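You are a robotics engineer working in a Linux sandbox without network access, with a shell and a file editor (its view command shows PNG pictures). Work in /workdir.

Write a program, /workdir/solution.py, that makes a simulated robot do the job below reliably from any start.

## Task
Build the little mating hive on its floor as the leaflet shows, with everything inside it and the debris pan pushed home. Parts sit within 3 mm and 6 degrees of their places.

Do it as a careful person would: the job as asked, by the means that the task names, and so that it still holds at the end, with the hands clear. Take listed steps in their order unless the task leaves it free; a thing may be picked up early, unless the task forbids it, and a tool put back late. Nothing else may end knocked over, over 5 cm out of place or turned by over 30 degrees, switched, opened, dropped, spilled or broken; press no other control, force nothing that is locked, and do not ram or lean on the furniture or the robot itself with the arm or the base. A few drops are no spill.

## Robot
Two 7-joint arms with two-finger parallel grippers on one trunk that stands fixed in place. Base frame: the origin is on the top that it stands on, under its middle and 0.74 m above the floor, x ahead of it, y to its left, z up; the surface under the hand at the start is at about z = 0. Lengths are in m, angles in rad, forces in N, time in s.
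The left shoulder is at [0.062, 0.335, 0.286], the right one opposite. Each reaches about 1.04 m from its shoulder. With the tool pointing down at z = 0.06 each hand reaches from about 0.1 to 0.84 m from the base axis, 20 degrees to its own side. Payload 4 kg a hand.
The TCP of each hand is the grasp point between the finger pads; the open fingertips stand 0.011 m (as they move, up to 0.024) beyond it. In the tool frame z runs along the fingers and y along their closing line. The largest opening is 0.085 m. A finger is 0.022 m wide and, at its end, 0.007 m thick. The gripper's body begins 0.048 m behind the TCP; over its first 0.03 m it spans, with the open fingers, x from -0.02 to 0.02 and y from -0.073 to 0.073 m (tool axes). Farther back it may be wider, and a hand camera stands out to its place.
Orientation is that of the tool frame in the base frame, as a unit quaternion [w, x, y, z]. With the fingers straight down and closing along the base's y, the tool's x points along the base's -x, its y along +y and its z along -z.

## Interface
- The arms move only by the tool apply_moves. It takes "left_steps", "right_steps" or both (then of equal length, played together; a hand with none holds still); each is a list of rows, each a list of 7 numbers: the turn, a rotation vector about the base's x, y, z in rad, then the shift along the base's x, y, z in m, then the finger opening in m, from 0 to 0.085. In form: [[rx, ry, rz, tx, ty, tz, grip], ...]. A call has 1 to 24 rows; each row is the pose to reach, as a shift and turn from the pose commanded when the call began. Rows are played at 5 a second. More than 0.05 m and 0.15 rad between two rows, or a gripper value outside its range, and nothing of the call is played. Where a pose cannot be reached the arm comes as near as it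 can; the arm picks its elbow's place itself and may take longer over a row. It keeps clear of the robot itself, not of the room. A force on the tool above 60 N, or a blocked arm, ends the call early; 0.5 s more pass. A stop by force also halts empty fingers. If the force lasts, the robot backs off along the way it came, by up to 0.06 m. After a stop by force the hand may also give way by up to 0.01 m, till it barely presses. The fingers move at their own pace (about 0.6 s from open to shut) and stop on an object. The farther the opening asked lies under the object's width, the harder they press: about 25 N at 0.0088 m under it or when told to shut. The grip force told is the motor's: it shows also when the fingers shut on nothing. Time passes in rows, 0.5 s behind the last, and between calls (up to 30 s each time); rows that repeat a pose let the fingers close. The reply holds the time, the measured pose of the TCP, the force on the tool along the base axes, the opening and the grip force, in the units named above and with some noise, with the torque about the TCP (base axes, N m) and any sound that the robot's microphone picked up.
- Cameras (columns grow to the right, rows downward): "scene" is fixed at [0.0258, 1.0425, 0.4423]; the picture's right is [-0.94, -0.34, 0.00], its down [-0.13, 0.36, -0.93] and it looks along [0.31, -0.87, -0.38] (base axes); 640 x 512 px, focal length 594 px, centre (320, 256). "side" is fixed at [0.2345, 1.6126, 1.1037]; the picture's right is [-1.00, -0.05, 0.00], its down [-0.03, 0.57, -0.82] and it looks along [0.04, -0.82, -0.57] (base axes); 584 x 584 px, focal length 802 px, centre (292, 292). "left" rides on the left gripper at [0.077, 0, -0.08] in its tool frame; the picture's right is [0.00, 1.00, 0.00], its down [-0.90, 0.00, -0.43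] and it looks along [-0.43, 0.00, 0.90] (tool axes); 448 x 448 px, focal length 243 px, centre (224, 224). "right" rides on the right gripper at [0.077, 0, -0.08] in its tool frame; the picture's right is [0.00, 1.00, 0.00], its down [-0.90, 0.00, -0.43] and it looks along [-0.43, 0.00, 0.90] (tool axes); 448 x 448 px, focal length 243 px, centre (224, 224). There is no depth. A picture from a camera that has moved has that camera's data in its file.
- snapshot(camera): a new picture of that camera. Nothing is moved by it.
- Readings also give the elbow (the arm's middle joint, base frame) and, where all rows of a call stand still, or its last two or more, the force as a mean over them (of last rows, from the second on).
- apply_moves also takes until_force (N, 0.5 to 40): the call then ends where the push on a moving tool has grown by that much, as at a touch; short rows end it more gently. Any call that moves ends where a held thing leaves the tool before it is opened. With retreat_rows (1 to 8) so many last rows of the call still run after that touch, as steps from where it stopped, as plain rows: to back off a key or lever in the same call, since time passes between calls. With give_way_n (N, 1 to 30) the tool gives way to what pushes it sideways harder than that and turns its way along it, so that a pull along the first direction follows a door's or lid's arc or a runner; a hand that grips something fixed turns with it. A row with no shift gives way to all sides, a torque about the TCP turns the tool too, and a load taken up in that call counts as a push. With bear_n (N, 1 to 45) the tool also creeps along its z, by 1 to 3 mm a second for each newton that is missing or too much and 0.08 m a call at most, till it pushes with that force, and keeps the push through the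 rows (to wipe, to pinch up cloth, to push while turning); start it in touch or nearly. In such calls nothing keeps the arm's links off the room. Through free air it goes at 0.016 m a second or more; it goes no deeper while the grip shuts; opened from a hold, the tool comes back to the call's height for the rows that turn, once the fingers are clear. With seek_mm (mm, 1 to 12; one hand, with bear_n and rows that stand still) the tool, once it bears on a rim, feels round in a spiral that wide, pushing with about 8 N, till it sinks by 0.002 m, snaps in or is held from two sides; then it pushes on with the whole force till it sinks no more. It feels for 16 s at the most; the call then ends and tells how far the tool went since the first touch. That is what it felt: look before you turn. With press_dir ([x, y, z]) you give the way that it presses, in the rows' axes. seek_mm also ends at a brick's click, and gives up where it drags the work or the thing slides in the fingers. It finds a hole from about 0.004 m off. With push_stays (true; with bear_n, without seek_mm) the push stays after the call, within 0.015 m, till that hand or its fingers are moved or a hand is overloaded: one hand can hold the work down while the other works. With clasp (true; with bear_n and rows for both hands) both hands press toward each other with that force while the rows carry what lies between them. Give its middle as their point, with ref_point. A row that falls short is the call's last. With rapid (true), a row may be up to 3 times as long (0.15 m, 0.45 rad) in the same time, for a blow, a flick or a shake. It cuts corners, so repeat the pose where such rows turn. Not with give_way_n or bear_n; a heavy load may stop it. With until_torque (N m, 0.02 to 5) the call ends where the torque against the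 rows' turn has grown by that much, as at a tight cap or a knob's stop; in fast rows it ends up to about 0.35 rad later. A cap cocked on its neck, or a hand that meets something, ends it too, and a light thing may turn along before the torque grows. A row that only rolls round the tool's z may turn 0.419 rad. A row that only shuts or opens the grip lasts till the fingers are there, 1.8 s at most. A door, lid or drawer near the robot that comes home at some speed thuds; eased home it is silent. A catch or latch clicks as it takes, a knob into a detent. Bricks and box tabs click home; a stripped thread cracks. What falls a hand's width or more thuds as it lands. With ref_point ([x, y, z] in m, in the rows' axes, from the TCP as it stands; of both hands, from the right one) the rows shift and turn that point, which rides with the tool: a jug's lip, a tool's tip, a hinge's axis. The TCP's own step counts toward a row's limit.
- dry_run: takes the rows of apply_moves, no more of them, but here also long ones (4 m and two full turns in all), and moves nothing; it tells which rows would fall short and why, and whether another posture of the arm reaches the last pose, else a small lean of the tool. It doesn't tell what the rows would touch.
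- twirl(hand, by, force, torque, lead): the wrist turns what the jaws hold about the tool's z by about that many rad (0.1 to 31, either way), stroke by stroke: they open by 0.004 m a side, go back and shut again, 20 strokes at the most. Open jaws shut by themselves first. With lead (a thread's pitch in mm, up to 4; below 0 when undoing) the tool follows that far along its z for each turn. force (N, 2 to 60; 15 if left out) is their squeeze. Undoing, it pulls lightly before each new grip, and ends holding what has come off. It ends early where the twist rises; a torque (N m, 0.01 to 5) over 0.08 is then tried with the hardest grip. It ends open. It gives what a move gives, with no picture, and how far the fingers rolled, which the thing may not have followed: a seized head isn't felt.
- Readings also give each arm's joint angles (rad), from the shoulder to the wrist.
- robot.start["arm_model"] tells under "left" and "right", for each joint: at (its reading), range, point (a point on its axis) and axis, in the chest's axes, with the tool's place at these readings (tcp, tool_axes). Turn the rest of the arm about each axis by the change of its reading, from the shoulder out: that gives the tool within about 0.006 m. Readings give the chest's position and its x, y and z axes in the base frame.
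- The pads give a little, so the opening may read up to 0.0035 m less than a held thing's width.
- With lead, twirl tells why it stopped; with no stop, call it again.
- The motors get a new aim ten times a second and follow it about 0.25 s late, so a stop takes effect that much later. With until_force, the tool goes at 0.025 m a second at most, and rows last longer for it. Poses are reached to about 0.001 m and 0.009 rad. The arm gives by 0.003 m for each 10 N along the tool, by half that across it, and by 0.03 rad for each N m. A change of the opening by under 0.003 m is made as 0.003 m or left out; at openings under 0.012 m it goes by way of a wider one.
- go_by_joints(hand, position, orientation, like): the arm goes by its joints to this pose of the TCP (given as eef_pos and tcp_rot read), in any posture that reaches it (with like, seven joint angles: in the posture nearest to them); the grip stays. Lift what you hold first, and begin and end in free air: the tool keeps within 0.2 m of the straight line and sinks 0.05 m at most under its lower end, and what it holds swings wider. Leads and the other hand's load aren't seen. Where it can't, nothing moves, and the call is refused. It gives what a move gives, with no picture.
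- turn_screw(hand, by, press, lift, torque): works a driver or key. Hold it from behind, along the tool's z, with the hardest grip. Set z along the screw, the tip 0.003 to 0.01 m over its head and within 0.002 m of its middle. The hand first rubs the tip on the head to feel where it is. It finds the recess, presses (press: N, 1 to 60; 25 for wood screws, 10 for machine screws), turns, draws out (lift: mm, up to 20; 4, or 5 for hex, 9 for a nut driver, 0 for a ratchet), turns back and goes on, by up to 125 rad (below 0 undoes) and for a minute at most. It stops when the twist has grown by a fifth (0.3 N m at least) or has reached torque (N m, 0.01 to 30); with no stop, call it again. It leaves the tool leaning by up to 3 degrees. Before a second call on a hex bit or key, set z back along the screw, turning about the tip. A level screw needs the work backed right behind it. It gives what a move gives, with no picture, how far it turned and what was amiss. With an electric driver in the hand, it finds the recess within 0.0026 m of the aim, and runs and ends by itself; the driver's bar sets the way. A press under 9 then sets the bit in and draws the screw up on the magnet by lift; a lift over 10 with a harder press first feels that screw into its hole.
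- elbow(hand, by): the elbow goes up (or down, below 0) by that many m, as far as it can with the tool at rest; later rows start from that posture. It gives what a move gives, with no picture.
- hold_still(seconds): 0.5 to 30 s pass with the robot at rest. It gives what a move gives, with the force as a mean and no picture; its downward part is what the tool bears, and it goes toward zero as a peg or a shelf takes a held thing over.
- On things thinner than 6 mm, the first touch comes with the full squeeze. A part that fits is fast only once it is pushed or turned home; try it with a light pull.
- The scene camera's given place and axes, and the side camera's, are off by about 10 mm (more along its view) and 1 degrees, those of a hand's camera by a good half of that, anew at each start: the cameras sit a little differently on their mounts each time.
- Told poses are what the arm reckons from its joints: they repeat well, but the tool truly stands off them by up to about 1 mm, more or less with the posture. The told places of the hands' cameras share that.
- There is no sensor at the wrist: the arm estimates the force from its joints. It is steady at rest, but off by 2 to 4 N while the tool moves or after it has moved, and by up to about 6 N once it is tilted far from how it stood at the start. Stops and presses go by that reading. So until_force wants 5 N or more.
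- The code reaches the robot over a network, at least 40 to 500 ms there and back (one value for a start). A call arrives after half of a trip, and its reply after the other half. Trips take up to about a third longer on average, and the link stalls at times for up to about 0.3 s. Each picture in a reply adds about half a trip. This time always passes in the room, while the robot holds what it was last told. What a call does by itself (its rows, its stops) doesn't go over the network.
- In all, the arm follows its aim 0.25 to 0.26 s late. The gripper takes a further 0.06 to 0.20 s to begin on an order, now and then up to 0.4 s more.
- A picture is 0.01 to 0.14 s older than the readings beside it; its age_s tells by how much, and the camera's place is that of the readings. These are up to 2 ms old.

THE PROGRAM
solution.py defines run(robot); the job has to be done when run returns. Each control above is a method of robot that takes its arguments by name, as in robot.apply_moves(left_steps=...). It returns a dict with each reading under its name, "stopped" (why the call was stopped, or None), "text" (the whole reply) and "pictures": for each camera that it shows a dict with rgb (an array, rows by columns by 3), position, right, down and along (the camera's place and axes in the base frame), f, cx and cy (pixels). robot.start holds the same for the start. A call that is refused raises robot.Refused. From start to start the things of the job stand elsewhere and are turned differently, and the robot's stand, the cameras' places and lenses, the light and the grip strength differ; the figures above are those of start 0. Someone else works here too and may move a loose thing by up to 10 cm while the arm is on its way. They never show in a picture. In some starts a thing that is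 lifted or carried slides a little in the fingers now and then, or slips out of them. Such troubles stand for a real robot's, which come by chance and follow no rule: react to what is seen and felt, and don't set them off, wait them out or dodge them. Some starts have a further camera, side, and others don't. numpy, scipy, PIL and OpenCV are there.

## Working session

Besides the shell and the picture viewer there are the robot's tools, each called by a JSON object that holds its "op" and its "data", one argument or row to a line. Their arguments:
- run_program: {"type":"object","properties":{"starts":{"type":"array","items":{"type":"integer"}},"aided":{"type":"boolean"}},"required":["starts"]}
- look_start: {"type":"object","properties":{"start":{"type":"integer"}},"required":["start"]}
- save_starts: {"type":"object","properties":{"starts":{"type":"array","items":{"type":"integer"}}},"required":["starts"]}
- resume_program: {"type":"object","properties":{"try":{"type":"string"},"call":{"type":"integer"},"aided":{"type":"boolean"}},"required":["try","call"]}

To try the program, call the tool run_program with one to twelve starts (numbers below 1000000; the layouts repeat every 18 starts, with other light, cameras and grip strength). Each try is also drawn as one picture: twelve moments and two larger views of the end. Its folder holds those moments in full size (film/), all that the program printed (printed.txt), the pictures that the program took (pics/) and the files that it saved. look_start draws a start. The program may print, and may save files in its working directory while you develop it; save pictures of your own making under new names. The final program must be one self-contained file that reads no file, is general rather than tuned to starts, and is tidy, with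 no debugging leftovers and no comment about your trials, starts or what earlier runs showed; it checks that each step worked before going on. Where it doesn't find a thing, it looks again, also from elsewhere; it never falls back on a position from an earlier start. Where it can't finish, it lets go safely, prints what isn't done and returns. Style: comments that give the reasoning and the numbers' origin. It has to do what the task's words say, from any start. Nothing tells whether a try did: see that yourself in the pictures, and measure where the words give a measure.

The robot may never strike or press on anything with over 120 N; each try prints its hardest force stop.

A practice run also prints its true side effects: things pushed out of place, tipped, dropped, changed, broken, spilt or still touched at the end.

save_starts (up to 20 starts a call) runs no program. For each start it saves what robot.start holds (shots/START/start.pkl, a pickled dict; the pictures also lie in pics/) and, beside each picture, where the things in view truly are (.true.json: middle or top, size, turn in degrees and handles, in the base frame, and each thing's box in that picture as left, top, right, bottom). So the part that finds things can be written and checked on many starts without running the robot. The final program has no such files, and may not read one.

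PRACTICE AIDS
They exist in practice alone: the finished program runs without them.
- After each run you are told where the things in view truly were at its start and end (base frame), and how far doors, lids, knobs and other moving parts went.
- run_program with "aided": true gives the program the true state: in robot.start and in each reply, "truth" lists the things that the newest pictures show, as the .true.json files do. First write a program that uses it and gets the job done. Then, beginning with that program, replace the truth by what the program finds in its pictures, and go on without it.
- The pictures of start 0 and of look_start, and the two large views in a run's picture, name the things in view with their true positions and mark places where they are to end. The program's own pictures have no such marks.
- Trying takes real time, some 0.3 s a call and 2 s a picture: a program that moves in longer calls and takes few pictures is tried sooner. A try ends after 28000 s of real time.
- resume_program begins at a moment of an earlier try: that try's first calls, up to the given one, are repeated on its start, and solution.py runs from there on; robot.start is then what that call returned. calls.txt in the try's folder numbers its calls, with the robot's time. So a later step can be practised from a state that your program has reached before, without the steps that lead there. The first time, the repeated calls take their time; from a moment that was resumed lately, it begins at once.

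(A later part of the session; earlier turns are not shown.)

```bash
cd /workdir; sed -n 278,700p src/i_job.py
```

```text
        holder = hand.arm.balls(postures[len(postures) // 2], hand.gap)[0]
        keep_off = hand.arm.balls(postures, WIDE, hand.load_balls()).reshape(-1, 4) + [0, 0, 0, 0.015]
        self.witness = rig.aim_camera(points, 0.15 + np.linalg.norm(points[0] - points.mean(0)), [rig.other(hand)], dislike, keep_off)
        NOTE("witness", self.witness and (inverse(self.floor.T) @ self.witness.T @ MOUNT)[:3, 3] * 1000)

    # ---- Taking ----

    def grip(self, part, transfer):
        """Close the jaws on the part.  It is looked at twice on the way down, in case it has been moved."""
        rig, hand, grasp, plan = self.rig, transfer.hand, transfer.grasp, transfer.take
        NOTE("TAKE", part.name, hand.name, "lean", np.degrees(np.arccos(-grasp.tool[2, 2])), grasp.tool[:3, 3] * 1000, grasp.tool[:3, 1], "open", plan.opening * 1000, "cost", transfer.cost)
        planned, self.witness, hand.grasp = part.T, None, grasp
        on_part = inverse(planned) @ plan.way[0] @ grasp.tool
        rig.make_way(hand, plan.postures)
        rig.travel(hand, plan.postures[0], plan.opening)
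        start, off = hand.aim, way_off(plan.way[0] @ grasp.tool, grasp.straight)
        try:
            for back in (plan.way[-1] - plan.way[0])[2, 3], 0.04, 0:
                goal = shifted(part.T @ on_part, off * back)
                # Fingers that reach down to the table may touch it a little early.
                if rig.line(hand, goal, until_force=7):
                    if back or differ(hand.T, goal, 2.5 * MM, 0.05):
                        raise Trouble(f"the hand met something on its way to the {part.name}")
                    rig.line(hand, shifted(hand.aim, off * MM))
                if back:
                    self.locate(hand, part)
                    if differ(part.T, planned, 8 * MM, 0.12):
                        raise Trouble(f"the {part.name} has moved")
            self.close(hand, part, plan.opening)
        except Trouble:
            rig.line(hand, shifted(hand.aim, off * ((start - hand.aim)[:3, 3] @ off)))
            raise
        in_rack = part.on in (self.world.wall_rack, self.world.frame_rack)
        on_table = part.on is None and part.shape in STABLE and not differ(part.T, level(part.T), 2 * MM, 0.03)
        self.origin = set_down(part, part.at, part.on) if in_rack or on_table else None

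    def close(self, hand, part, opening):
        """Shut the jaws on the part; they open again if they don't find its width."""
        self.rig.jaws(hand, hand.grasp.width - SQUEEZE.get(part.shape, 10 * MM))
        NOTE("gap", hand.gap * 1000, "of", hand.grasp.width * 1000)
        if not hand.holds():
            self.rig.jaws(hand, opening)
            raise Trouble(f"the jaws missed the {part.name}")

    def take(self, part, transfer):
        """Pick the part up, and see how it lies in the jaws."""
        rig, hand, way = self.rig, transfer.hand, transfer.take.way
        self.grip(part, transfer)
        hand.take_over(part)
        hand.square_load((0, 1, 0, 1, 0, 1))
        start, hand.grasp = hand.aim, hand.grasp_as_it_is()
        gripped = part.at  # NOTE
        first_bite = hand.bite()
        for height, row in (0.035, 0.007), ((way[-1] - way[0])[2, 3], 0.02):
            if rig.line(hand, shifted(start, EZ * height), row) or not hand.holds():
                raise Trouble(f"the {part.name} didn't come up")
        self.measure(self.pictures(hand), part)
        NOTE("lifted", np.linalg.norm((part.at @ inverse(gripped))[:3, 3]) * 1000, np.degrees(apart(part.at, gripped)[1]), first_bite, hand.bite())
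        # A part that has slid out to the last 5 mm of the pads is gripped afresh.
        if hand.bite() < min(110, first_bite / 2):
            if self.origin:
                self.insert(hand, self.origin)
                raise Trouble(f"the {part.name} slid in the jaws")
            self.staging = self.staging or BY_TABLE

    def held_fit(self, hand, step):
        """The best way to bring what the hand holds, as it lies there, to the step's seat."""
        grasp = hand.grasp_as_it_is()
        return givings(self.rig, hand, hand.load, self.ways(step), [grasp], least=-2 * MM).get(grasp)

    def let_go(self, hand, opening, carrier):
        """Open the jaws and draw the hand back; the part stays on the carrier (None: the table)."""
        hand.hand_over(carrier)
        self.rig.jaws(hand, opening)
        start, off = hand.aim, way_off(hand.aim, hand.grasp.straight)
        self.rig.line(hand, shifted(start, off * 0.03), 0.008)
        self.rig.line(hand, shifted(start, off * 0.08))

    def givings(self, part, step):
        """Each hand's ways to bring the part to the step's seat."""
        return {hand: givings(self.rig, hand, part, self.ways(step), GRASPS[part.shape]) for hand in self.rig.hands}

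    def pass_on(self, hand, step):
        """Let the other hand take the held part by a grasp that leads on to the step's seat; tells whether there is one."""
        rig, part, taker = self.rig, hand.load, self.rig.other(hand)
        gives = self.givings(part, step)
        options = onward(part.shape, hand.grasp_as_it_is(), gives[taker], gives[hand])
        options.sort(key=lambda option: option[0] + self.failures[taker, option[1]])
        for _, grasp in options[:12:2]:
            postures = meeting(rig, hand, grasp)
            if postures:
                break
        else:
            return False
        NOTE("PASS", part.name, hand.name, grasp.tool[:3, 3] * 1000, grasp.tool[:3, 2], options[0][0])
        self.failures[taker, grasp] += 1
        rig.travel(hand, postures[0][0])
        self.witness, taker.grasp, opening = None, grasp, grasp.width + PASSING_MARGIN
        planned = part.T
        self.measure(self.pictures(hand), part)
        if differ(part.T, planned, 8 * MM, 0.12):
            raise Trouble(f"the {part.name} has shifted in the jaws")
        rig.travel(taker, postures[1][1], opening)
        start, self.witness = taker.aim, taker
        try:
            for back in PASSING_BACKS[[2, 0]]:
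                self.measure(self.pictures(hand), part)
                if differ(part.T, planned, 10 * MM, 0.15) or rig.line(taker, part.T @ grasp.tool @ back, until_force=7):
                    raise Trouble(f"the {taker.name} hand can't get at the {part.name}")
            self.close(taker, part, opening)
        except Trouble:
            rig.line(taker, start)
            raise
        hand.hand_over(None)
        taker.take_over(part)
        taker.square_load((0, 1, 0, 1, 0, 1))
        taker.grasp, self.witness, self.staging = taker.grasp_as_it_is(), hand, None
        rig.jaws(hand, hand.grasp.width + PASSING_MARGIN)
        rig.line(hand, hand.aim @ PASSING_BACKS[-1], 0.01)
        self.measure(self.pictures(taker), part)
        return True

    # ---- Fitting a part ----

    def insert(self, hand, step):
        """Bring the held part down into the step's seat and let go of it."""
        rig, part, host = self.rig, hand.load, self.host(step)
        plan = self.held_fit(hand, step)
        if plan is None:
            raise Trouble(f"the {part.name} can't be brought there as it is held")
        end, mouth, hover, *free = inverse(host.T) @ plan.way
        planned, full = plan.way[0] @ inverse(part.at), (mouth - end)[2, 3]
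        # A part that is to touch down is sent 1.5 mm too far.  The first 6 mm show whether it enters.
        deepest = full + 1.5 * MM * (step.drop == 0)
        first = min(deepest, 6 * MM)

        def tool(at, depth=0.0):
            return host.T @ shifted(at, -depth * EZ) @ inverse(part.at)

        def depth():
            """How far the highest of the leading corners has come past the mouth."""
            return (carry(mouth, step.corners) - carry(inverse(host.T) @ part.T, step.corners))[:, 2].min()

        def gauge(twice=False):
            views = self.pictures(hand)
            if twice and self.witness:
                self.call_witness(hand, carry(host.T @ hover, step.corners), plan.postures, anew=True)
                views += self.pictures(None)
            self.measure(views, part, host)

        def enter():
            for attempt in range(8):
                # The broad parts hide their seats from the holder's camera.
                gauge(twice=part.shape in (CROWN, ROOF) or attempt % 2)
                # The pictures may be off by a few tenths of a millimetre, which is all the
                # play that the grooves have: so further tries scatter ever more widely.
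                scatter = DICE.normal(0, 0.3 * MM * attempt ** 0.5, 3) * [1, 1, 0]
                rig.home_in(hand, tool(shifted(hover, scatter)), carry(part.at, step.corners), EZ)
                NOTE("lined up", attempt, inverse(host.T) @ part.T)
                rig.line(hand, shifted(hand.aim, -EZ * (first + (hover - mouth)[2, 3])), MM, until_force=6)
                # A part that lands on a rim may slide or turn in the jaws unfelt.
                gauge()
                NOTE("entered", depth() * 1000, hand.force)
                if depth() > min(full, first) - 2 * MM:
                    return
                rig.line(hand, tool(hover), 4 * MM)
            self.staging = BY_TABLE
            raise Trouble(f"the {part.name} won't go in")

        def sink():
            for _ in range(3):
                if depth() < full - 8 * MM:
                    rig.line(hand, tool(mouth, full - 4 * MM), until_force=10)
                if depth() > full - 8 * MM:
                    rig.line(hand, tool(mouth, deepest), MM, until_force=7)
                NOTE("seated", depth() * 1000, inverse(host.T) @ part.T, hand.force)
                if depth() < full - 2 * MM:
                    gauge()
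                if depth() > full - 2 * MM:
                    return
                rig.line(hand, tool(mouth, depth() - 3 * MM), 2 * MM)
            raise Trouble(f"the {part.name} sticks")

        self.witness = None
        rig.make_way(hand, plan.postures)
        rig.travel(hand, plan.postures[-1])
        if host is not GROUND:
            self.call_witness(hand, carry(host.T @ hover, step.corners), plan.postures)
        gauge()
        if differ(tool(end), planned, 10 * MM, 0.12):
            raise Trouble(f"the way for the {part.name} has to be planned anew")
        try:
            for at in (*free[::-1], hover):
                if rig.line(hand, tool(at), until_force=8):
                    raise Trouble(f"the {part.name} met something on its way")
            if step.entry == 0:
                # One camera tells heights poorly, but the table is felt.
                rig.line(hand, tool(end, 8 * MM), 1.5 * MM, until_force=6)
            else:
                enter()
                if deepest > first:
                    sink()
        except Trouble:
            for at in [hover] * int(depth() > -4 * MM) + free:
                rig.line(hand, tool(at))
            raise
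        self.let_go(hand, plan.opening, None if host is GROUND or step is PAN_BEFORE else host.on or host)
        # The part has sunk from where it was let go to its seat's level.
        part.T = level(part.T, host.T @ shifted(end, -step.drop * MM * EZ))

    def bring_fingers(self, part, way, choices):
        """Bring a hand to where it can begin to push the part along the way; tells the hand and the grasp."""
        rig = self.rig
        options = [(plan, grasp, hand) for hand in rig.hands for grasp, plan in fits(rig, hand, part, way, choices, [(0, 0)]).items()]
        if not options:
            raise Impasse(f"no hand can push the {part.name}")
        plan, grasp, hand = min(options, key=lambda option: option[0].cost + travels(option[0].postures[-1] - option[2].q))
        NOTE("PUSH", hand.name, grasp.tool[:3, 3] * 1000, plan.cost)
        self.witness = None if self.witness is hand else self.witness
        rig.make_way(hand, plan.postures)
        rig.travel(hand, plan.postures[-1])
        return hand, grasp

    def centre_candy(self):
        """The candy falls the last 56 mm and may bounce 5 mm aside; then the fingertips draw it to the feeder's middle."""
        rig, candy, feeder = self.rig, self.world.candy, self.world.feeder
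        view = rig.look(carry(feeder.T, CANDY.balls[:8, :3]), 0.2, None,
                        lambda ways: 30 * (1 - ways[:, 2]) + 10 * abs(ways @ feeder.T[:3, 0]))
        if view is None:
            raise Trouble("no camera gets over the feeder")
        self.measure([view], feeder, self.floor, SEATED)
        self.world.find_candy(view)
        off = (candy.T - feeder.T)[:3, 3] * [1, 1, 0]
        NOTE("CANDY", (inverse(feeder.T) @ candy.T)[:3, 3] * 1000)
        if np.linalg.norm(off) < 1.6 * MM:
            return
        start = shifted(level(feeder.T, candy.T), off)
        hand, grasp = self.bring_fingers(candy, np.array([shifted(start, -off), start, shifted(start, 0.1 * EZ)]), PRESSES)
        rig.jaws(hand, grasp.width)
        try:
            if (rig.line(hand, start @ grasp.tool, until_force=6)
                    or not rig.line(hand, shifted(hand.aim, -8 * MM * EZ), 0.5 * MM, until_force=5)):
                raise Trouble("the fingers didn't come down on the candy")
            # The arm gives by 0.3 mm for each newton: so this presses with 8 N.
            rig.line(hand, shifted(hand.aim, -2.5 * MM * EZ), MM)
            NOTE("   pressed", hand.force, inverse(feeder.T) @ hand.T)
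            rig.line(hand, shifted(hand.aim, -off - 0.5 * MM * unit(off)), MM, hold=2)
            NOTE("   drawn", hand.force, inverse(feeder.T) @ hand.T)
            candy.T = shifted(candy.T, -off)
        finally:
            rig.line(hand, shifted(hand.aim, 6 * MM * EZ), 2 * MM)
            rig.line(hand, shifted(hand.aim, 0.1 * EZ))
            rig.jaws(hand, WIDE)
        raise Trouble(f"the candy lay {np.linalg.norm(off) / MM:.1f} mm off the feeder's middle")

    # ---- The pan ----

    def pan_depths(self):
        """How far the corners of the pan's nose are inside its slot (below zero: before it)."""
        return carry(inverse(self.floor.T) @ self.world.pan.T, PAN_NOSE)[:, 1] - FLOOR.least[1]

    def pan_within(self, side, angle, nearest):
        """Whether the pan lies this well in line with its slot, with its nose at least this deep in it."""
        at, depth = inverse(self.floor.T) @ self.world.pan.T, self.pan_depths().mean()
        return at[2, 2] > 0.995 and at[2, 3] < 0.01 and abs(at[0, 3]) < side and abs(yaw_of(at)) < angle and nearest < depth < 0.12

    def pan_started(self):
        """Whether the pan is past its rounded corners, which may catch on the mouth of the slot."""
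        return self.pan_within(5 * MM, 0.1, 9 * MM)

    def pan_way_out(self):
        """The shift that takes the pan's nose 8 mm clear of the slot."""
        return -max(0, self.pan_depths().max() + 8 * MM) * self.floor.T[:3, 1]

    def start_pan(self):
        """Lift the pan from before its slot and put its nose in.

        The slot leaves 1 mm of play each way, and the loose floor gives way to a miss unfelt.
        Pictures tell heights no better than that, but a lift from the table is exact.
        """
        rig, pan, floor = self.rig, self.world.pan, self.floor
        inside = shifted(PAN_STARTED, PAN_OFFSETS[self.pan_tries % len(PAN_OFFSETS)])
        before = shifted(inside, -18 * MM * EY)
        transfer = best_transfer(rig, pan, [floor.T @ np.array([inside, before])], self.takes(pan))
        if transfer is None:
            raise Trouble("no hand can bring the debris pan into its slot")
        self.grip(pan, transfer)
        hand, self.pan_tries = transfer.hand, self.pan_tries + 1
        try:
            # A hand with a load isn't sent out of the other's way; but the pan is measured as lying on the table.
            hand.take_over(pan)
            self.call_witness(hand, carry(pan.T, PAN_NOSE), np.array([hand.q, *transfer.give.postures]))
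            hand.hand_over(None)
            pan.T = level(pan.T)
            self.seen_near(self.pictures(hand), pan, floor, standing(3 * MM, 0.05))
            hand.take_over(pan)
            # The pads lay the knob flat against themselves, but leave it turned as it is.
            pan.at = pose(rotation=turn(np.cross(pan.at[:3, 2], unit(pan.at[:3, 2] * [1, 0, 1])))) @ pan.at
            hand.grasp = hand.grasp_as_it_is()
            NOTE("pan gripped", inverse(floor.T) @ pan.T)
            rig.line(hand, shifted(hand.aim, EZ * inside[2, 3]), 2 * MM)
            rig.home_in(hand, level(floor.T) @ before @ inverse(pan.at), carry(pan.at, PAN_NOSE), floor.T[:3, 1])
            NOTE("lined up", inverse(floor.T) @ pan.T)
            rig.line(hand, shifted(hand.aim, (floor.T @ (inside - before))[:3, 3]), 2 * MM, until_force=6)
            self.measure(self.pictures(hand), pan, floor)
            if not self.pan_started():
                rig.line(hand, shifted(hand.aim, self.pan_way_out()), 4 * MM)
                rig.line(hand, shifted(hand.aim, -EZ * inside[2, 3]), 2 * MM, until_force=6)
                raise Trouble("the debris pan missed its slot")
        finally:
            self.let_go(hand, transfer.give.opening, None)
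            pan.T = level(pan.T)

    def draw_out(self):
        """Draw a pan that has caught in its slot out again."""
        pan = self.world.pan
        transfer = best_transfer(self.rig, pan, [np.array([shifted(pan.T, self.pan_way_out()), pan.T])], self.takes(pan))
        if transfer is None:
            raise Impasse("no hand can draw the debris pan out of its slot")
        self.grip(pan, transfer)
        hand = transfer.hand
        hand.take_over(pan)
        self.rig.line(hand, shifted(hand.aim, self.pan_way_out()), 3 * MM, until_force=15)
        self.let_go(hand, transfer.give.opening, None)
        pan.T = level(pan.T)
        self.seen_near(self.pictures(hand), pan, self.floor, standing(5 * MM, 0.1))

    def push_home(self):
        """Push the pan by its knob to the back of the slot, where the floor gives way by 3 mm; tells the pictures of that.

        A pan that catches takes the loose floor along unfelt.  So the first push is a
        short one, and after each the floor must still stand where it did.
        """
        def still_to_go():
            return (PAN_HOME - inverse(floor.T) @ pan.T)[1, 3]

        rig, pan, floor = self.rig, self.world.pan, self.floor
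        start, expected = shifted(PAN_HOME, -EY * (still_to_go() + 3 * MM)), pan.T
        hand, grasp = self.bring_fingers(pan, floor.T @ np.array([PAN_HOME, start, shifted(start, 0.06 * EZ)]), PUSHES)
        self.seen_near(self.pictures(hand), pan, floor)
        if not self.pan_started() or math.dist(pan.T[:2, 3], expected[:2, 3]) > 4 * MM:
            raise Trouble("the debris pan isn't where it was let go")
        for longest in [30 * MM] * int(still_to_go() > 50 * MM) + [np.inf]:
            stood, inward, stroke = floor.T, floor.T[:3, 1], min(longest, still_to_go() + 3 * MM)
            # The fingers come down 7 mm behind the knob.
            behind = floor.T @ shifted(PAN_HOME, -EY * (still_to_go() + 3 * MM)) @ grasp.tool
            rig.jaws(hand, grasp.width)
            try:
                if rig.line(hand, behind, until_force=7):
                    raise Trouble("the hand met something on its way to the debris pan")
                rig.line(hand, shifted(behind, (stroke + 7 * MM) * inward), 3 * MM, until_force=12)
                pan.T = pushed = shifted(level(pan.T), ((hand.T - behind)[:3, 3] @ inward - 7 * MM) * inward + 2 * MM * EZ)
                rig.line(hand, shifted(hand.aim, -10 * MM * inward))
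            finally:
                rig.line(hand, shifted(hand.aim, 0.08 * EZ))
                rig.jaws(hand, WIDE)
            views = self.pictures(hand)
            self.measure(views, pan, floor)
            NOTE("pushed", stroke * 1000, "floor gave", (floor.T - stood)[:3, 3] @ inward * 1000, "to go", still_to_go() * 1000, "seen - felt", (pan.T - pushed)[:3, 3] @ inward * 1000)
            # Little of the pan shows by now, so the fingers tell best where it is.
            pan.T = pushed
            if (floor.T - stood)[:3, 3] @ inward > 8 * MM:
                self.draw_out()
                raise Trouble("the debris pan caught in its slot")
        if still_to_go() > 8 * MM:
            raise Trouble("the debris pan isn't home")
        pan.on, pan.at = floor, PAN_HOME
        return views

    def place_pan(self):
        pan = self.world.pan
        if pan.on is self.floor and self.looks_seated(pan, PAN_IN):
            return
        if not self.holder() and self.pan_within(0.04, 0.5, -0.04) and self.pan_depths().max() > 0 and not self.pan_started():
            self.draw_out()
        if self.holder() or not self.pan_within(8 * MM, 0.15, -0.03):
            self.settle_floor()
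            self.locate(*self.deliver(PAN_BEFORE))
        if not self.pan_started():
            self.start_pan()
        self.check(self.push_home(), pan, PAN_IN)

    # ---- Checking ----

    def seen_near(self, views, part, host, doubt=ASKEW):
        """Measure a part that has been let go; if it doesn't show where it should, it has to be looked for."""
        found = self.measure(views, part, host, doubt)
        if missing(found, part.shape):
            part.fix_to(None)
            self.world.forget(part)
            raise Trouble(f"the {part.name} isn't where it was let go")
        return found

    def check(self, views, part, step):
        """See that the part lies in the step's seat, and count it as built in."""
        def astray():
            # The job allows 3 mm and 6 degrees.  The candy is drawn to its place afterwards.
            return part.shape is not CANDY and differ(part.T, seat, 2.7 * MM, np.pi if part.shape is CELL else 0.08)

        world, host, doubt = self.world, self.host(step), IN_SLOT if part.shape is PAN else ASKEW
        found = self.seen_near(views, part, host, doubt)
        if part.shape is not CANDY and (found.score < FAIR or found.length < 150):
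            # The hand or the hive hides too much of it from here.
            views = self.look_twice(part) or views
            found = self.seen_near(views, part, host, doubt)
        if part.shape in (SIDE_WALL, CROWN):
            world.orient(part, views, world.scene)
        seat, fitted = min(host.T @ np.array(step.seats), key=lambda at: apart(part.T, at)[1]), part.T
        NOTE("CHECK", part.name, apart(fitted, seat)[0] * 1000, np.degrees(apart(fitted, seat)[1]), np.array(found))
        if astray() and not differ(fitted, seat, 0.02, 0.2):
            # The fit may have settled on the neighbours' edges, and surely has if it lies under the seat.
            part.T, sunk = seat, fitted[2, 3] < seat[2, 3] - 2 * MM
            fit(views, world.scene, {part: 2 * SEATED}, family(host.on or host, world.scene), (2.5, 2, 1.5, 1.5))
            NOTE("   as seated", support(views, world.scene, [part]).score, apart(part.T, seat)[0] * 1000)
            if support(views, world.scene, [part]).score < (FAIR if sunk else found.score - 0.03):
                part.T = fitted
        if astray():
            distance, angle = apart(part.T, seat)
            raise Trouble(f"the {part.name} sits {distance / MM:.1f} mm and {math.degrees(angle):.0f} degrees off its place")
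        self.built.append(part)

    def look_twice(self, part):
```

```bash
cd /workdir; cat src/h_transfer.py; cat dev/tail_catch.py; cat dev/mk.sh dev/ed.py
```

```text
# ----------------------------------------------------------------------------
# The leaflet's steps.
# ----------------------------------------------------------------------------
class Step:
    """How one part goes into a seat, given in the frame of a thing of the shape `on` (None: the table).

    turns: in how many ways round it fits.  entry: how many mm above the seat the close fit
    begins.  drop: how many mm above the seat it is let go, where the fingers can't follow.
    free: the places (mm from the seat) by which it comes, the nearest first.
    """

    def __init__(self, shape, seat, on=FLOOR, turns=2, entry=0, drop=0, free=None):
        self.shape, self.seat, self.on, self.entry, self.drop = shape, seat, on, entry, drop
        self.seats = [seat @ flat(0, 0, 2 * np.pi * i / turns) for i in range(turns)]
        # The part is lined up 4 mm over a close fit, or 12 mm over the table.  It comes there from 25 mm over the pins.
        free = free or [EZ * (max(159 - seat[2, 3] / MM, entry + 25) if on in (FLOOR, None) else entry + 55)]
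        self.offsets = np.array([EZ * drop, EZ * entry, EZ * (entry + 4 if entry else 12), *free]) * MM
        # The corners of the part that go in first.
        corners = shape.middle + shape.half * np.array(list(itertools.product((1, -1), repeat=3)))
        self.corners = corners[np.argsort(corners @ seat[2, :3])[:4]]

    def ways(self, frame):
        """For each way round: the part's poses from where it is let go out to free air."""
        return [frame @ np.array([shifted(seat, by) for by in self.offsets]) for seat in self.seats]


def seat(x, y, z, yaw=0.0):
    return flat(x * MM, y * MM, yaw, z * MM)


def set_down(part, at, host=None):
    """The step that puts the part on the table, or between the 22 mm pegs of its rack."""
    rolls = part.shape is CELL and abs(at[2, 2]) < 0.9
    return Step(part.shape, at, host and host.shape, turns=8 if rolls else 1, entry=22 if host else 0)


# The pan is set down 8 mm before its slot, lifted till its nose is 14 mm inside, and pushed home.
PAN_BEFORE = Step(PAN, seat(0, -130, 0), turns=1, free=[(0, -8, 45)])
PAN_STARTED, PAN_HOME = seat(0, -107.7, 4), seat(0, -9.5, 4)
PAN_IN = Step(PAN, PAN_HOME, turns=1)
PAN_NOSE = PAN.most * np.array([(1, 1, 0.2), (-1, 1, 0.2)])
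CANDY_IN = Step(CANDY, seat(0, 0, 2), FEEDER, entry=78, drop=56)
# The leaflet's order.  The seats are the middles of the grooves, pockets and notches.
STEPS = [
    PAN_BEFORE,
    Step(FEEDER, seat(58.4, 0, DECK), entry=4),
    CANDY_IN,
    Step(END_WALL, seat(98, 0, DECK, np.pi / 2), entry=100),
    Step(ENTRANCE_WALL, seat(-98, 0, DECK, np.pi / 2), entry=100),
    Step(SIDE_WALL, seat(0, 58, DECK), turns=1, entry=100),
    Step(SIDE_WALL, seat(0, -58, DECK), turns=1, entry=100),
    Step(EXCLUDER, seat(23.9, 0, DECK), entry=10),
    # Its pocket lies only 3 mm off the entrance wall, so the block comes in from outside.
    Step(BLOCK, seat(-111, 0, DECK), entry=4, free=[(-20, 0, 35), (-20, 0, 80)]),
    *(Step(FRAME, seat(x, 0, EAVES - 10 - 77), entry=10, drop=2.5) for x in (-0.1, -33.2, -66.1)),
    Step(CROWN, seat(0, 0, EAVES), turns=1, entry=8),
    Step(CELL, seat(-49.6, 0, 6 - 31), CROWN, turns=6, entry=31, drop=5),
    Step(ROOF, seat(0, 0, 117), entry=31),
]

# ----------------------------------------------------------------------------
# Choosing how a thing is taken from one place to another.
# ----------------------------------------------------------------------------
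# How one grasp works out at one place: the arm's postures (with the open hand drawn
# back, then along the way), the opening of the jaws there, and the cost.
Fit = collections.namedtuple("Fit", "way postures opening cost")
Transfer = collections.namedtuple("Transfer", "hand grasp take give cost")

# By how much the jaws open wider than the thing, with what that costs: to come down
# round a thing takes more room than to let go of it.
TO_TAKE = (24 * MM, 0), (14 * MM, 0.4), (8 * MM, 1.2)
TO_GIVE = (12 * MM, 0), (6 * MM, 0.2), (3.5 * MM, 0.6)


def fits(rig, hand, part, way, choices, margins, standing_at=None, least=0.0):
    """Those of the grasps that work all along a way of the part's poses, each with its Fit.

    The way starts where the part rests; the open hand is drawn back from there as far as the way rises.
    least is the room that the fingers must have; under 5 mm costs a little, under 1.5 mm much.
    """
    choices = list(choices)
    if not choices:
        return {}
    tools = way @ np.array([grasp.tool for grasp in choices])[:, None]
    widths = np.array([grasp.width for grasp in choices])
    leans = np.arccos(np.clip(-tools[:, 0, 2, 2], -1, 1))
    costs = np.where(leans < 1.75, (leans / 0.55) ** 2, np.inf)
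    space = rig.space(hand, [part], whole=False)
    space.load, space.gap = NO_BALLS, WIDE / 2
    resting = Thing(part.name, part.shape, way[0] if standing_at is None else standing_at)
    backs = np.array([0, 0.012, 0.025, 0.05, 0.08, (way[-1] - way[0])[2, 3]])
    drawn_back = shifted(tools[:, :1], backs[:, None] * way_off(tools[:, 0], [grasp.straight for grasp in choices])[:, None])
    openings = np.zeros(len(choices))
    for width in np.unique(widths):
        these = np.flatnonzero((widths == width) & np.isfinite(costs))
        if len(these) == 0:
            continue
        above = drawn_back[these]
        closed = np.minimum.reduce([
            room_from_things(placed(tools[these], finger_balls(width)), space.things).min(1),
            room_from_things(placed(np.hstack([above, tools[these]]), HAND_BALLS), space.things).min(1) - 2 * MM,
            room_from_things(placed(above, HAND_BALLS), [resting]).min(1) - 2 * MM])
        best = np.full(len(these), np.inf)
        for margin, cost in margins:
            todo = np.flatnonzero((best > cost + 0.3) & (closed > least))
            opening = min(width + margin, WIDE)
            balls = placed(above[todo], finger_balls(opening))
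            room = np.minimum(room_from_things(balls, space.things).min(1), closed[todo])
            # Beside the thing itself the open fingers have only the room that their opening gives.
            feasible = (room > least) & (room_from_things(balls, [resting]).min(1) > MM)
            total = np.where(feasible, cost + 150 * (5 * MM - room).clip(0) + 2000 * (1.5 * MM - room).clip(0), np.inf)
            openings[these[todo[total < best[todo]]]] = opening
            best[todo] = np.minimum(best[todo], total)
        costs[these] += best
    good = np.flatnonzero(np.isfinite(costs))
    postures, arm_costs = space.postures(np.hstack([drawn_back[good, -1:], tools[good]]))
    return {choices[i]: Fit(way, q, openings[i], costs[i] + cost)
            for i, q, cost in zip(good, postures, arm_costs) if np.isfinite(cost)}


def cheapest(tables):
    """For each grasp the best of its fits in several tables, each table with an added cost."""
    best = {}
    for table, extra in tables:
        for grasp, found in table.items():
            if grasp not in best or found.cost + extra < best[grasp].cost:
                best[grasp] = found._replace(cost=found.cost + extra)
    return best


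def takings(rig, hand, part, at, choices):
    """Those of the grasps by which the hand can pick the part up from a pose.

    It is lifted clear of everything (150 mm) if the arm reaches that far, else of the
    racks' pegs.  A light thing that lies at the end of the arm's reach may also be met
    askew, since the closing jaws square it up.
    """
    high = fits(rig, hand, part, raised(at, [0, 0.07, 0.15]), choices, TO_TAKE)
    rest = [grasp for grasp in choices if grasp not in high]
    tables = [(high, 0), (fits(rig, hand, part, raised(at, [0, 0.05]), rest, TO_TAKE), 0.8)]
    if part.shape in (BLOCK, CANDY) and not any(table for table, _ in tables):
        for askew in np.linspace(-0.55, 0.55, 12):
            way = raised(pose(at[:3, 3], turn(EZ * askew) @ at[:3, :3]), [0, 0.05])
            tables.append((fits(rig, hand, part, way, GRASPS[part.shape], [(45 * MM, 0), (30 * MM, 0.3)], at), 1 + 4 * abs(askew)))
    return cheapest(tables)


def givings(rig, hand, part, ways, choices, **limits):
    """Those of the grasps by which the hand can bring the part to the end of one of these ways."""
    return cheapest([(fits(rig, hand, part, way, choices, TO_GIVE, **limits), 0) for way in ways])


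def best_transfer(rig, part, ways, takes):
    """The best way to bring the part along one of these ways, given each hand's takings; or None."""
    found = []
    for hand, take in takes.items():
        for grasp, give in givings(rig, hand, part, ways, take).items():
            swing = travels(take[grasp].postures[-1] - give.postures[-1])
            found.append(Transfer(hand, grasp, take[grasp], give, grasp.cost + take[grasp].cost + give.cost + 0.2 * swing))
    return min(found, key=lambda transfer: transfer.cost, default=None)


# From hand to hand: the jaws open this much wider than the part, and come and go along
# the fingers by these stages.  One such change is reckoned as dear as one by way of the table.
PASSING_MARGIN = 14 * MM
PASSING_BACKS = shifted(np.eye(4), -np.outer([0, 0.02, 0.045, 0.08], EZ))
PASSING_COST = 7


def relays(shape, held, choices):
    """Those of the grasps by which a second hand can take a part out of the held grasp, each with its cost."""
    def balls(grasps):
        return np.array([placed(grasp.tool @ PASSING_BACKS, open_hand(grasp.width + PASSING_MARGIN)) for grasp in grasps])

    # Hands that point within 60 degrees of the same way are in each other's way.
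    choices = [grasp for grasp in choices if grasp.tool[:3, 2] @ held.tool[:3, 2] < 0.5]
    if not choices:
        return {}
    coming, going = balls(choices), balls([held])[0]
    rooms = np.minimum(room_from_balls(coming, going[0]).min(1), room_from_balls(coming[:, 0], going.reshape(-1, 4)))
    free = room_from_things(coming, [Thing("part", shape, np.eye(4))], False).min(1) > MM
    return {grasp: PASSING_COST + grasp.cost + 200 * max(0, 0.03 - room)
            for grasp, room, clear in zip(choices, rooms, free) if clear and room > 8 * MM}


def onward(shape, held, theirs, mine=None):
    """Costs and grasps for the other hand, best first, that lead on from the held grasp to the
    seat: to one of their givings, or failing that to any pinch and back to one of mine."""
    options = [(cost + theirs[grasp].cost, grasp) for grasp, cost in relays(shape, held, theirs).items()]
    if mine and not options:
        between = relays(shape, held, DICE.permutation(pinches(shape))[:150])
        for grasp in sorted(between, key=between.get)[:15]:
            options += [(between[grasp] + cost, grasp) for cost, _ in onward(shape, grasp, mine)[:1]]
    return sorted(options, key=lambda option: option[0])


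def meeting(rig, hand, grasp):
    """Postures, as near and as drawn back, for the hand and for the other one that is to take its load by this grasp; or None.

    The part is shown high over the table between the arms, with no hand pointing upward
    or toward its own shoulder, and hanging so that it has little cause to swing between any pads.
    """
    part, hands, count = hand.load, (hand, rig.other(hand)), 4000
    R = Rotation.random(count, DICE).as_matrix()
    middles = DICE.uniform([0.28, -0.15, 0.28], [0.52, 0.15, 0.42], (count, 3))
    tools = poses_of(R, middles - R @ part.shape.middle) @ np.array([inverse(part.at), grasp.tool])[:, None]
    costs = 0.5 * np.arccos(R[:, 2] @ part.T[2, :3])
    for one, T in zip(hands, tools):
        outward, lever = unit((middles - one.arm.shoulder) * [1, 1, 0]), middles - T[:, :3, 3]
        costs += (2 * (T[:, 2, 2] + 0.4).clip(0) + (0.3 - (T[:, :3, 2] * outward).sum(1)).clip(0)
                  + 40 * abs(np.cross(lever, T[:, :3, 1])[:, 2]))
    tools, costs, postures = tools[:, np.argsort(costs)[:120]], np.sort(costs)[:120], []
    for one, T in zip(hands, tools):
        q, arm_costs = rig.space(one, [part], whole=False).postures(T[:, None] @ PASSING_BACKS[[0, -1]], hand_too=True)
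        costs += arm_costs
        postures.append(q)
    for i in np.argsort(costs)[:np.isfinite(costs).sum()]:
        first, second = (one.arm.balls(q[i], WIDE / 2) for one, q in zip(hands, postures))
        limbs = len(hand.arm.limbs)
        if min(room_from_balls(a[:, :limbs], b.reshape(-1, 4)).min() for a, b in ((first, second), (second, first))) > 0.03:
            return postures[0][i], postures[1][i]
    return None


def reach_cost(rig, points):
    """For points on the table: how far each is outside the ring round an arm's column in
    which that arm works easily from above; summed over the arms, with the better one doubled."""
    spans = np.array([np.linalg.norm(points[..., :2] - hand.arm.shoulder[:2], axis=-1) for hand in rig.hands])
    outside = (0.30 - spans).clip(0) + (spans - 0.62).clip(0)
    return outside.sum(0) + outside.min(0)


def free_places(rig, rest, balls, others, wanted, turns):
    """This resting pose and others like it on a 25 mm grid, at which these balls of a thing lie
    on the table and touch nothing, with a cost that grows as room and reach fall short."""
    grid = np.mgrid[0.1:0.8:0.025, -0.5:0.5:0.025].reshape(2, -1).T
    poses = np.tile([flat(0, 0, yaw - yaw_of(rest)) @ rest for yaw in np.arange(turns) * 2 * np.pi / turns], (len(grid), 1, 1))
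    poses[:, :2, 3] = np.repeat(grid, turns, 0)
    poses = np.vstack([[rest], poses])
    poses = poses[reach_cost(rig, poses[:, :3, 3]) < 0.45]
    robot, costs = rig.fixed_balls(), []
    for i in range(0, len(poses), 500):
        spread = placed(poses[i:i + 500], balls)
        room = np.minimum(room_from_things(spread, others, table=False), room_from_balls(spread, robot) - 0.02)
        on_table = rig.world.on_table(spread[..., :2].reshape(-1, 2), 0.01).reshape(len(spread), -1).all(1)
        costs.append(np.where(on_table & (room > 6 * MM), 3 * (1 - room / wanted).clip(0) ** 2, np.inf)
                     + 10 * reach_cost(rig, spread).mean(1))
    costs = np.concatenate(costs)
    return poses[np.isfinite(costs)], costs[np.isfinite(costs)]


def spread_out(poses, costs):
    """The poses, cheapest first, leaving out those within 60 mm and 35 degrees of a cheaper one."""
    poses = poses[np.argsort(costs)]
    while len(poses):
        yield poses[0]
        far = np.linalg.norm(poses[:, :2, 3] - poses[0, :2, 3], axis=1) > 0.06
        poses = poses[far | ((poses[:, :3, :3] * poses[0, :3, :3]).sum((1, 2)) < 1 + 2 * math.cos(0.6))]
def run(robot):
    r = begin(robot, 366)
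    first = pickle.load(open('/workdir/shots/118/start.pkl', 'rb'))
    r.start = {**first, **{k: v for k, v in robot.start.items() if k != 'pictures'}}
    original, draw, drawn = Job.pan_started, Job.draw_out, []
    Job.pan_started = lambda s: original(s) if drawn else s.pan_within(5 * MM, .1, 1 * MM)
    def draw_out(s): drawn.append(1); NOTE('DRAW OUT', inverse(s.floor.T) @ s.world.pan.T); draw(s); NOTE('DRAWN', inverse(s.floor.T) @ s.world.pan.T)
    Job.draw_out = draw_out
    try:
        job = Job(r); job.persist(job.survey); job.site = job.floor.T
        NOTE('pan', inverse(job.floor.T) @ job.world.pan.T, job.pan_depths() * 1000)
        checkpoint(job, 'survey')
        job.carry_out(STEPS[0])
        print('DONE', len(job.built))
    except Exception as e:
        NOTE(traceback.format_exc()); print('FAILED', e)
        save_job(job, 'fail.pkl')
    job.stand_back()
#!/bin/bash
# usage: mk.sh tail.py  -> solution.py = src + hooks + tail
cd /workdir; cat src/*.py dev/hook.py "$@" > solution.py; python3 -m py_compile solution.py && wc -l solution.py
import os
def path(f): return '/workdir/src/'+[x for x in os.listdir('/workdir/src') if x.split('_')[0]==f][0]
def sub(f,a,b):
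    f=path(f); s=open(f).read(); assert s.count(a)==1,(f,s.count(a),a); open(f,'w').write(s.replace(a,b))
def cut(f,a,b,new):
    """replace from a up to (not including) b"""
    f=path(f); s=open(f).read(); assert s.count(a)==1,(f,s.count(a),a); i=s.index(a); j=s.index(b,i+1) if b else len(s); open(f,'w').write(s[:i]+new+s[j:])
```

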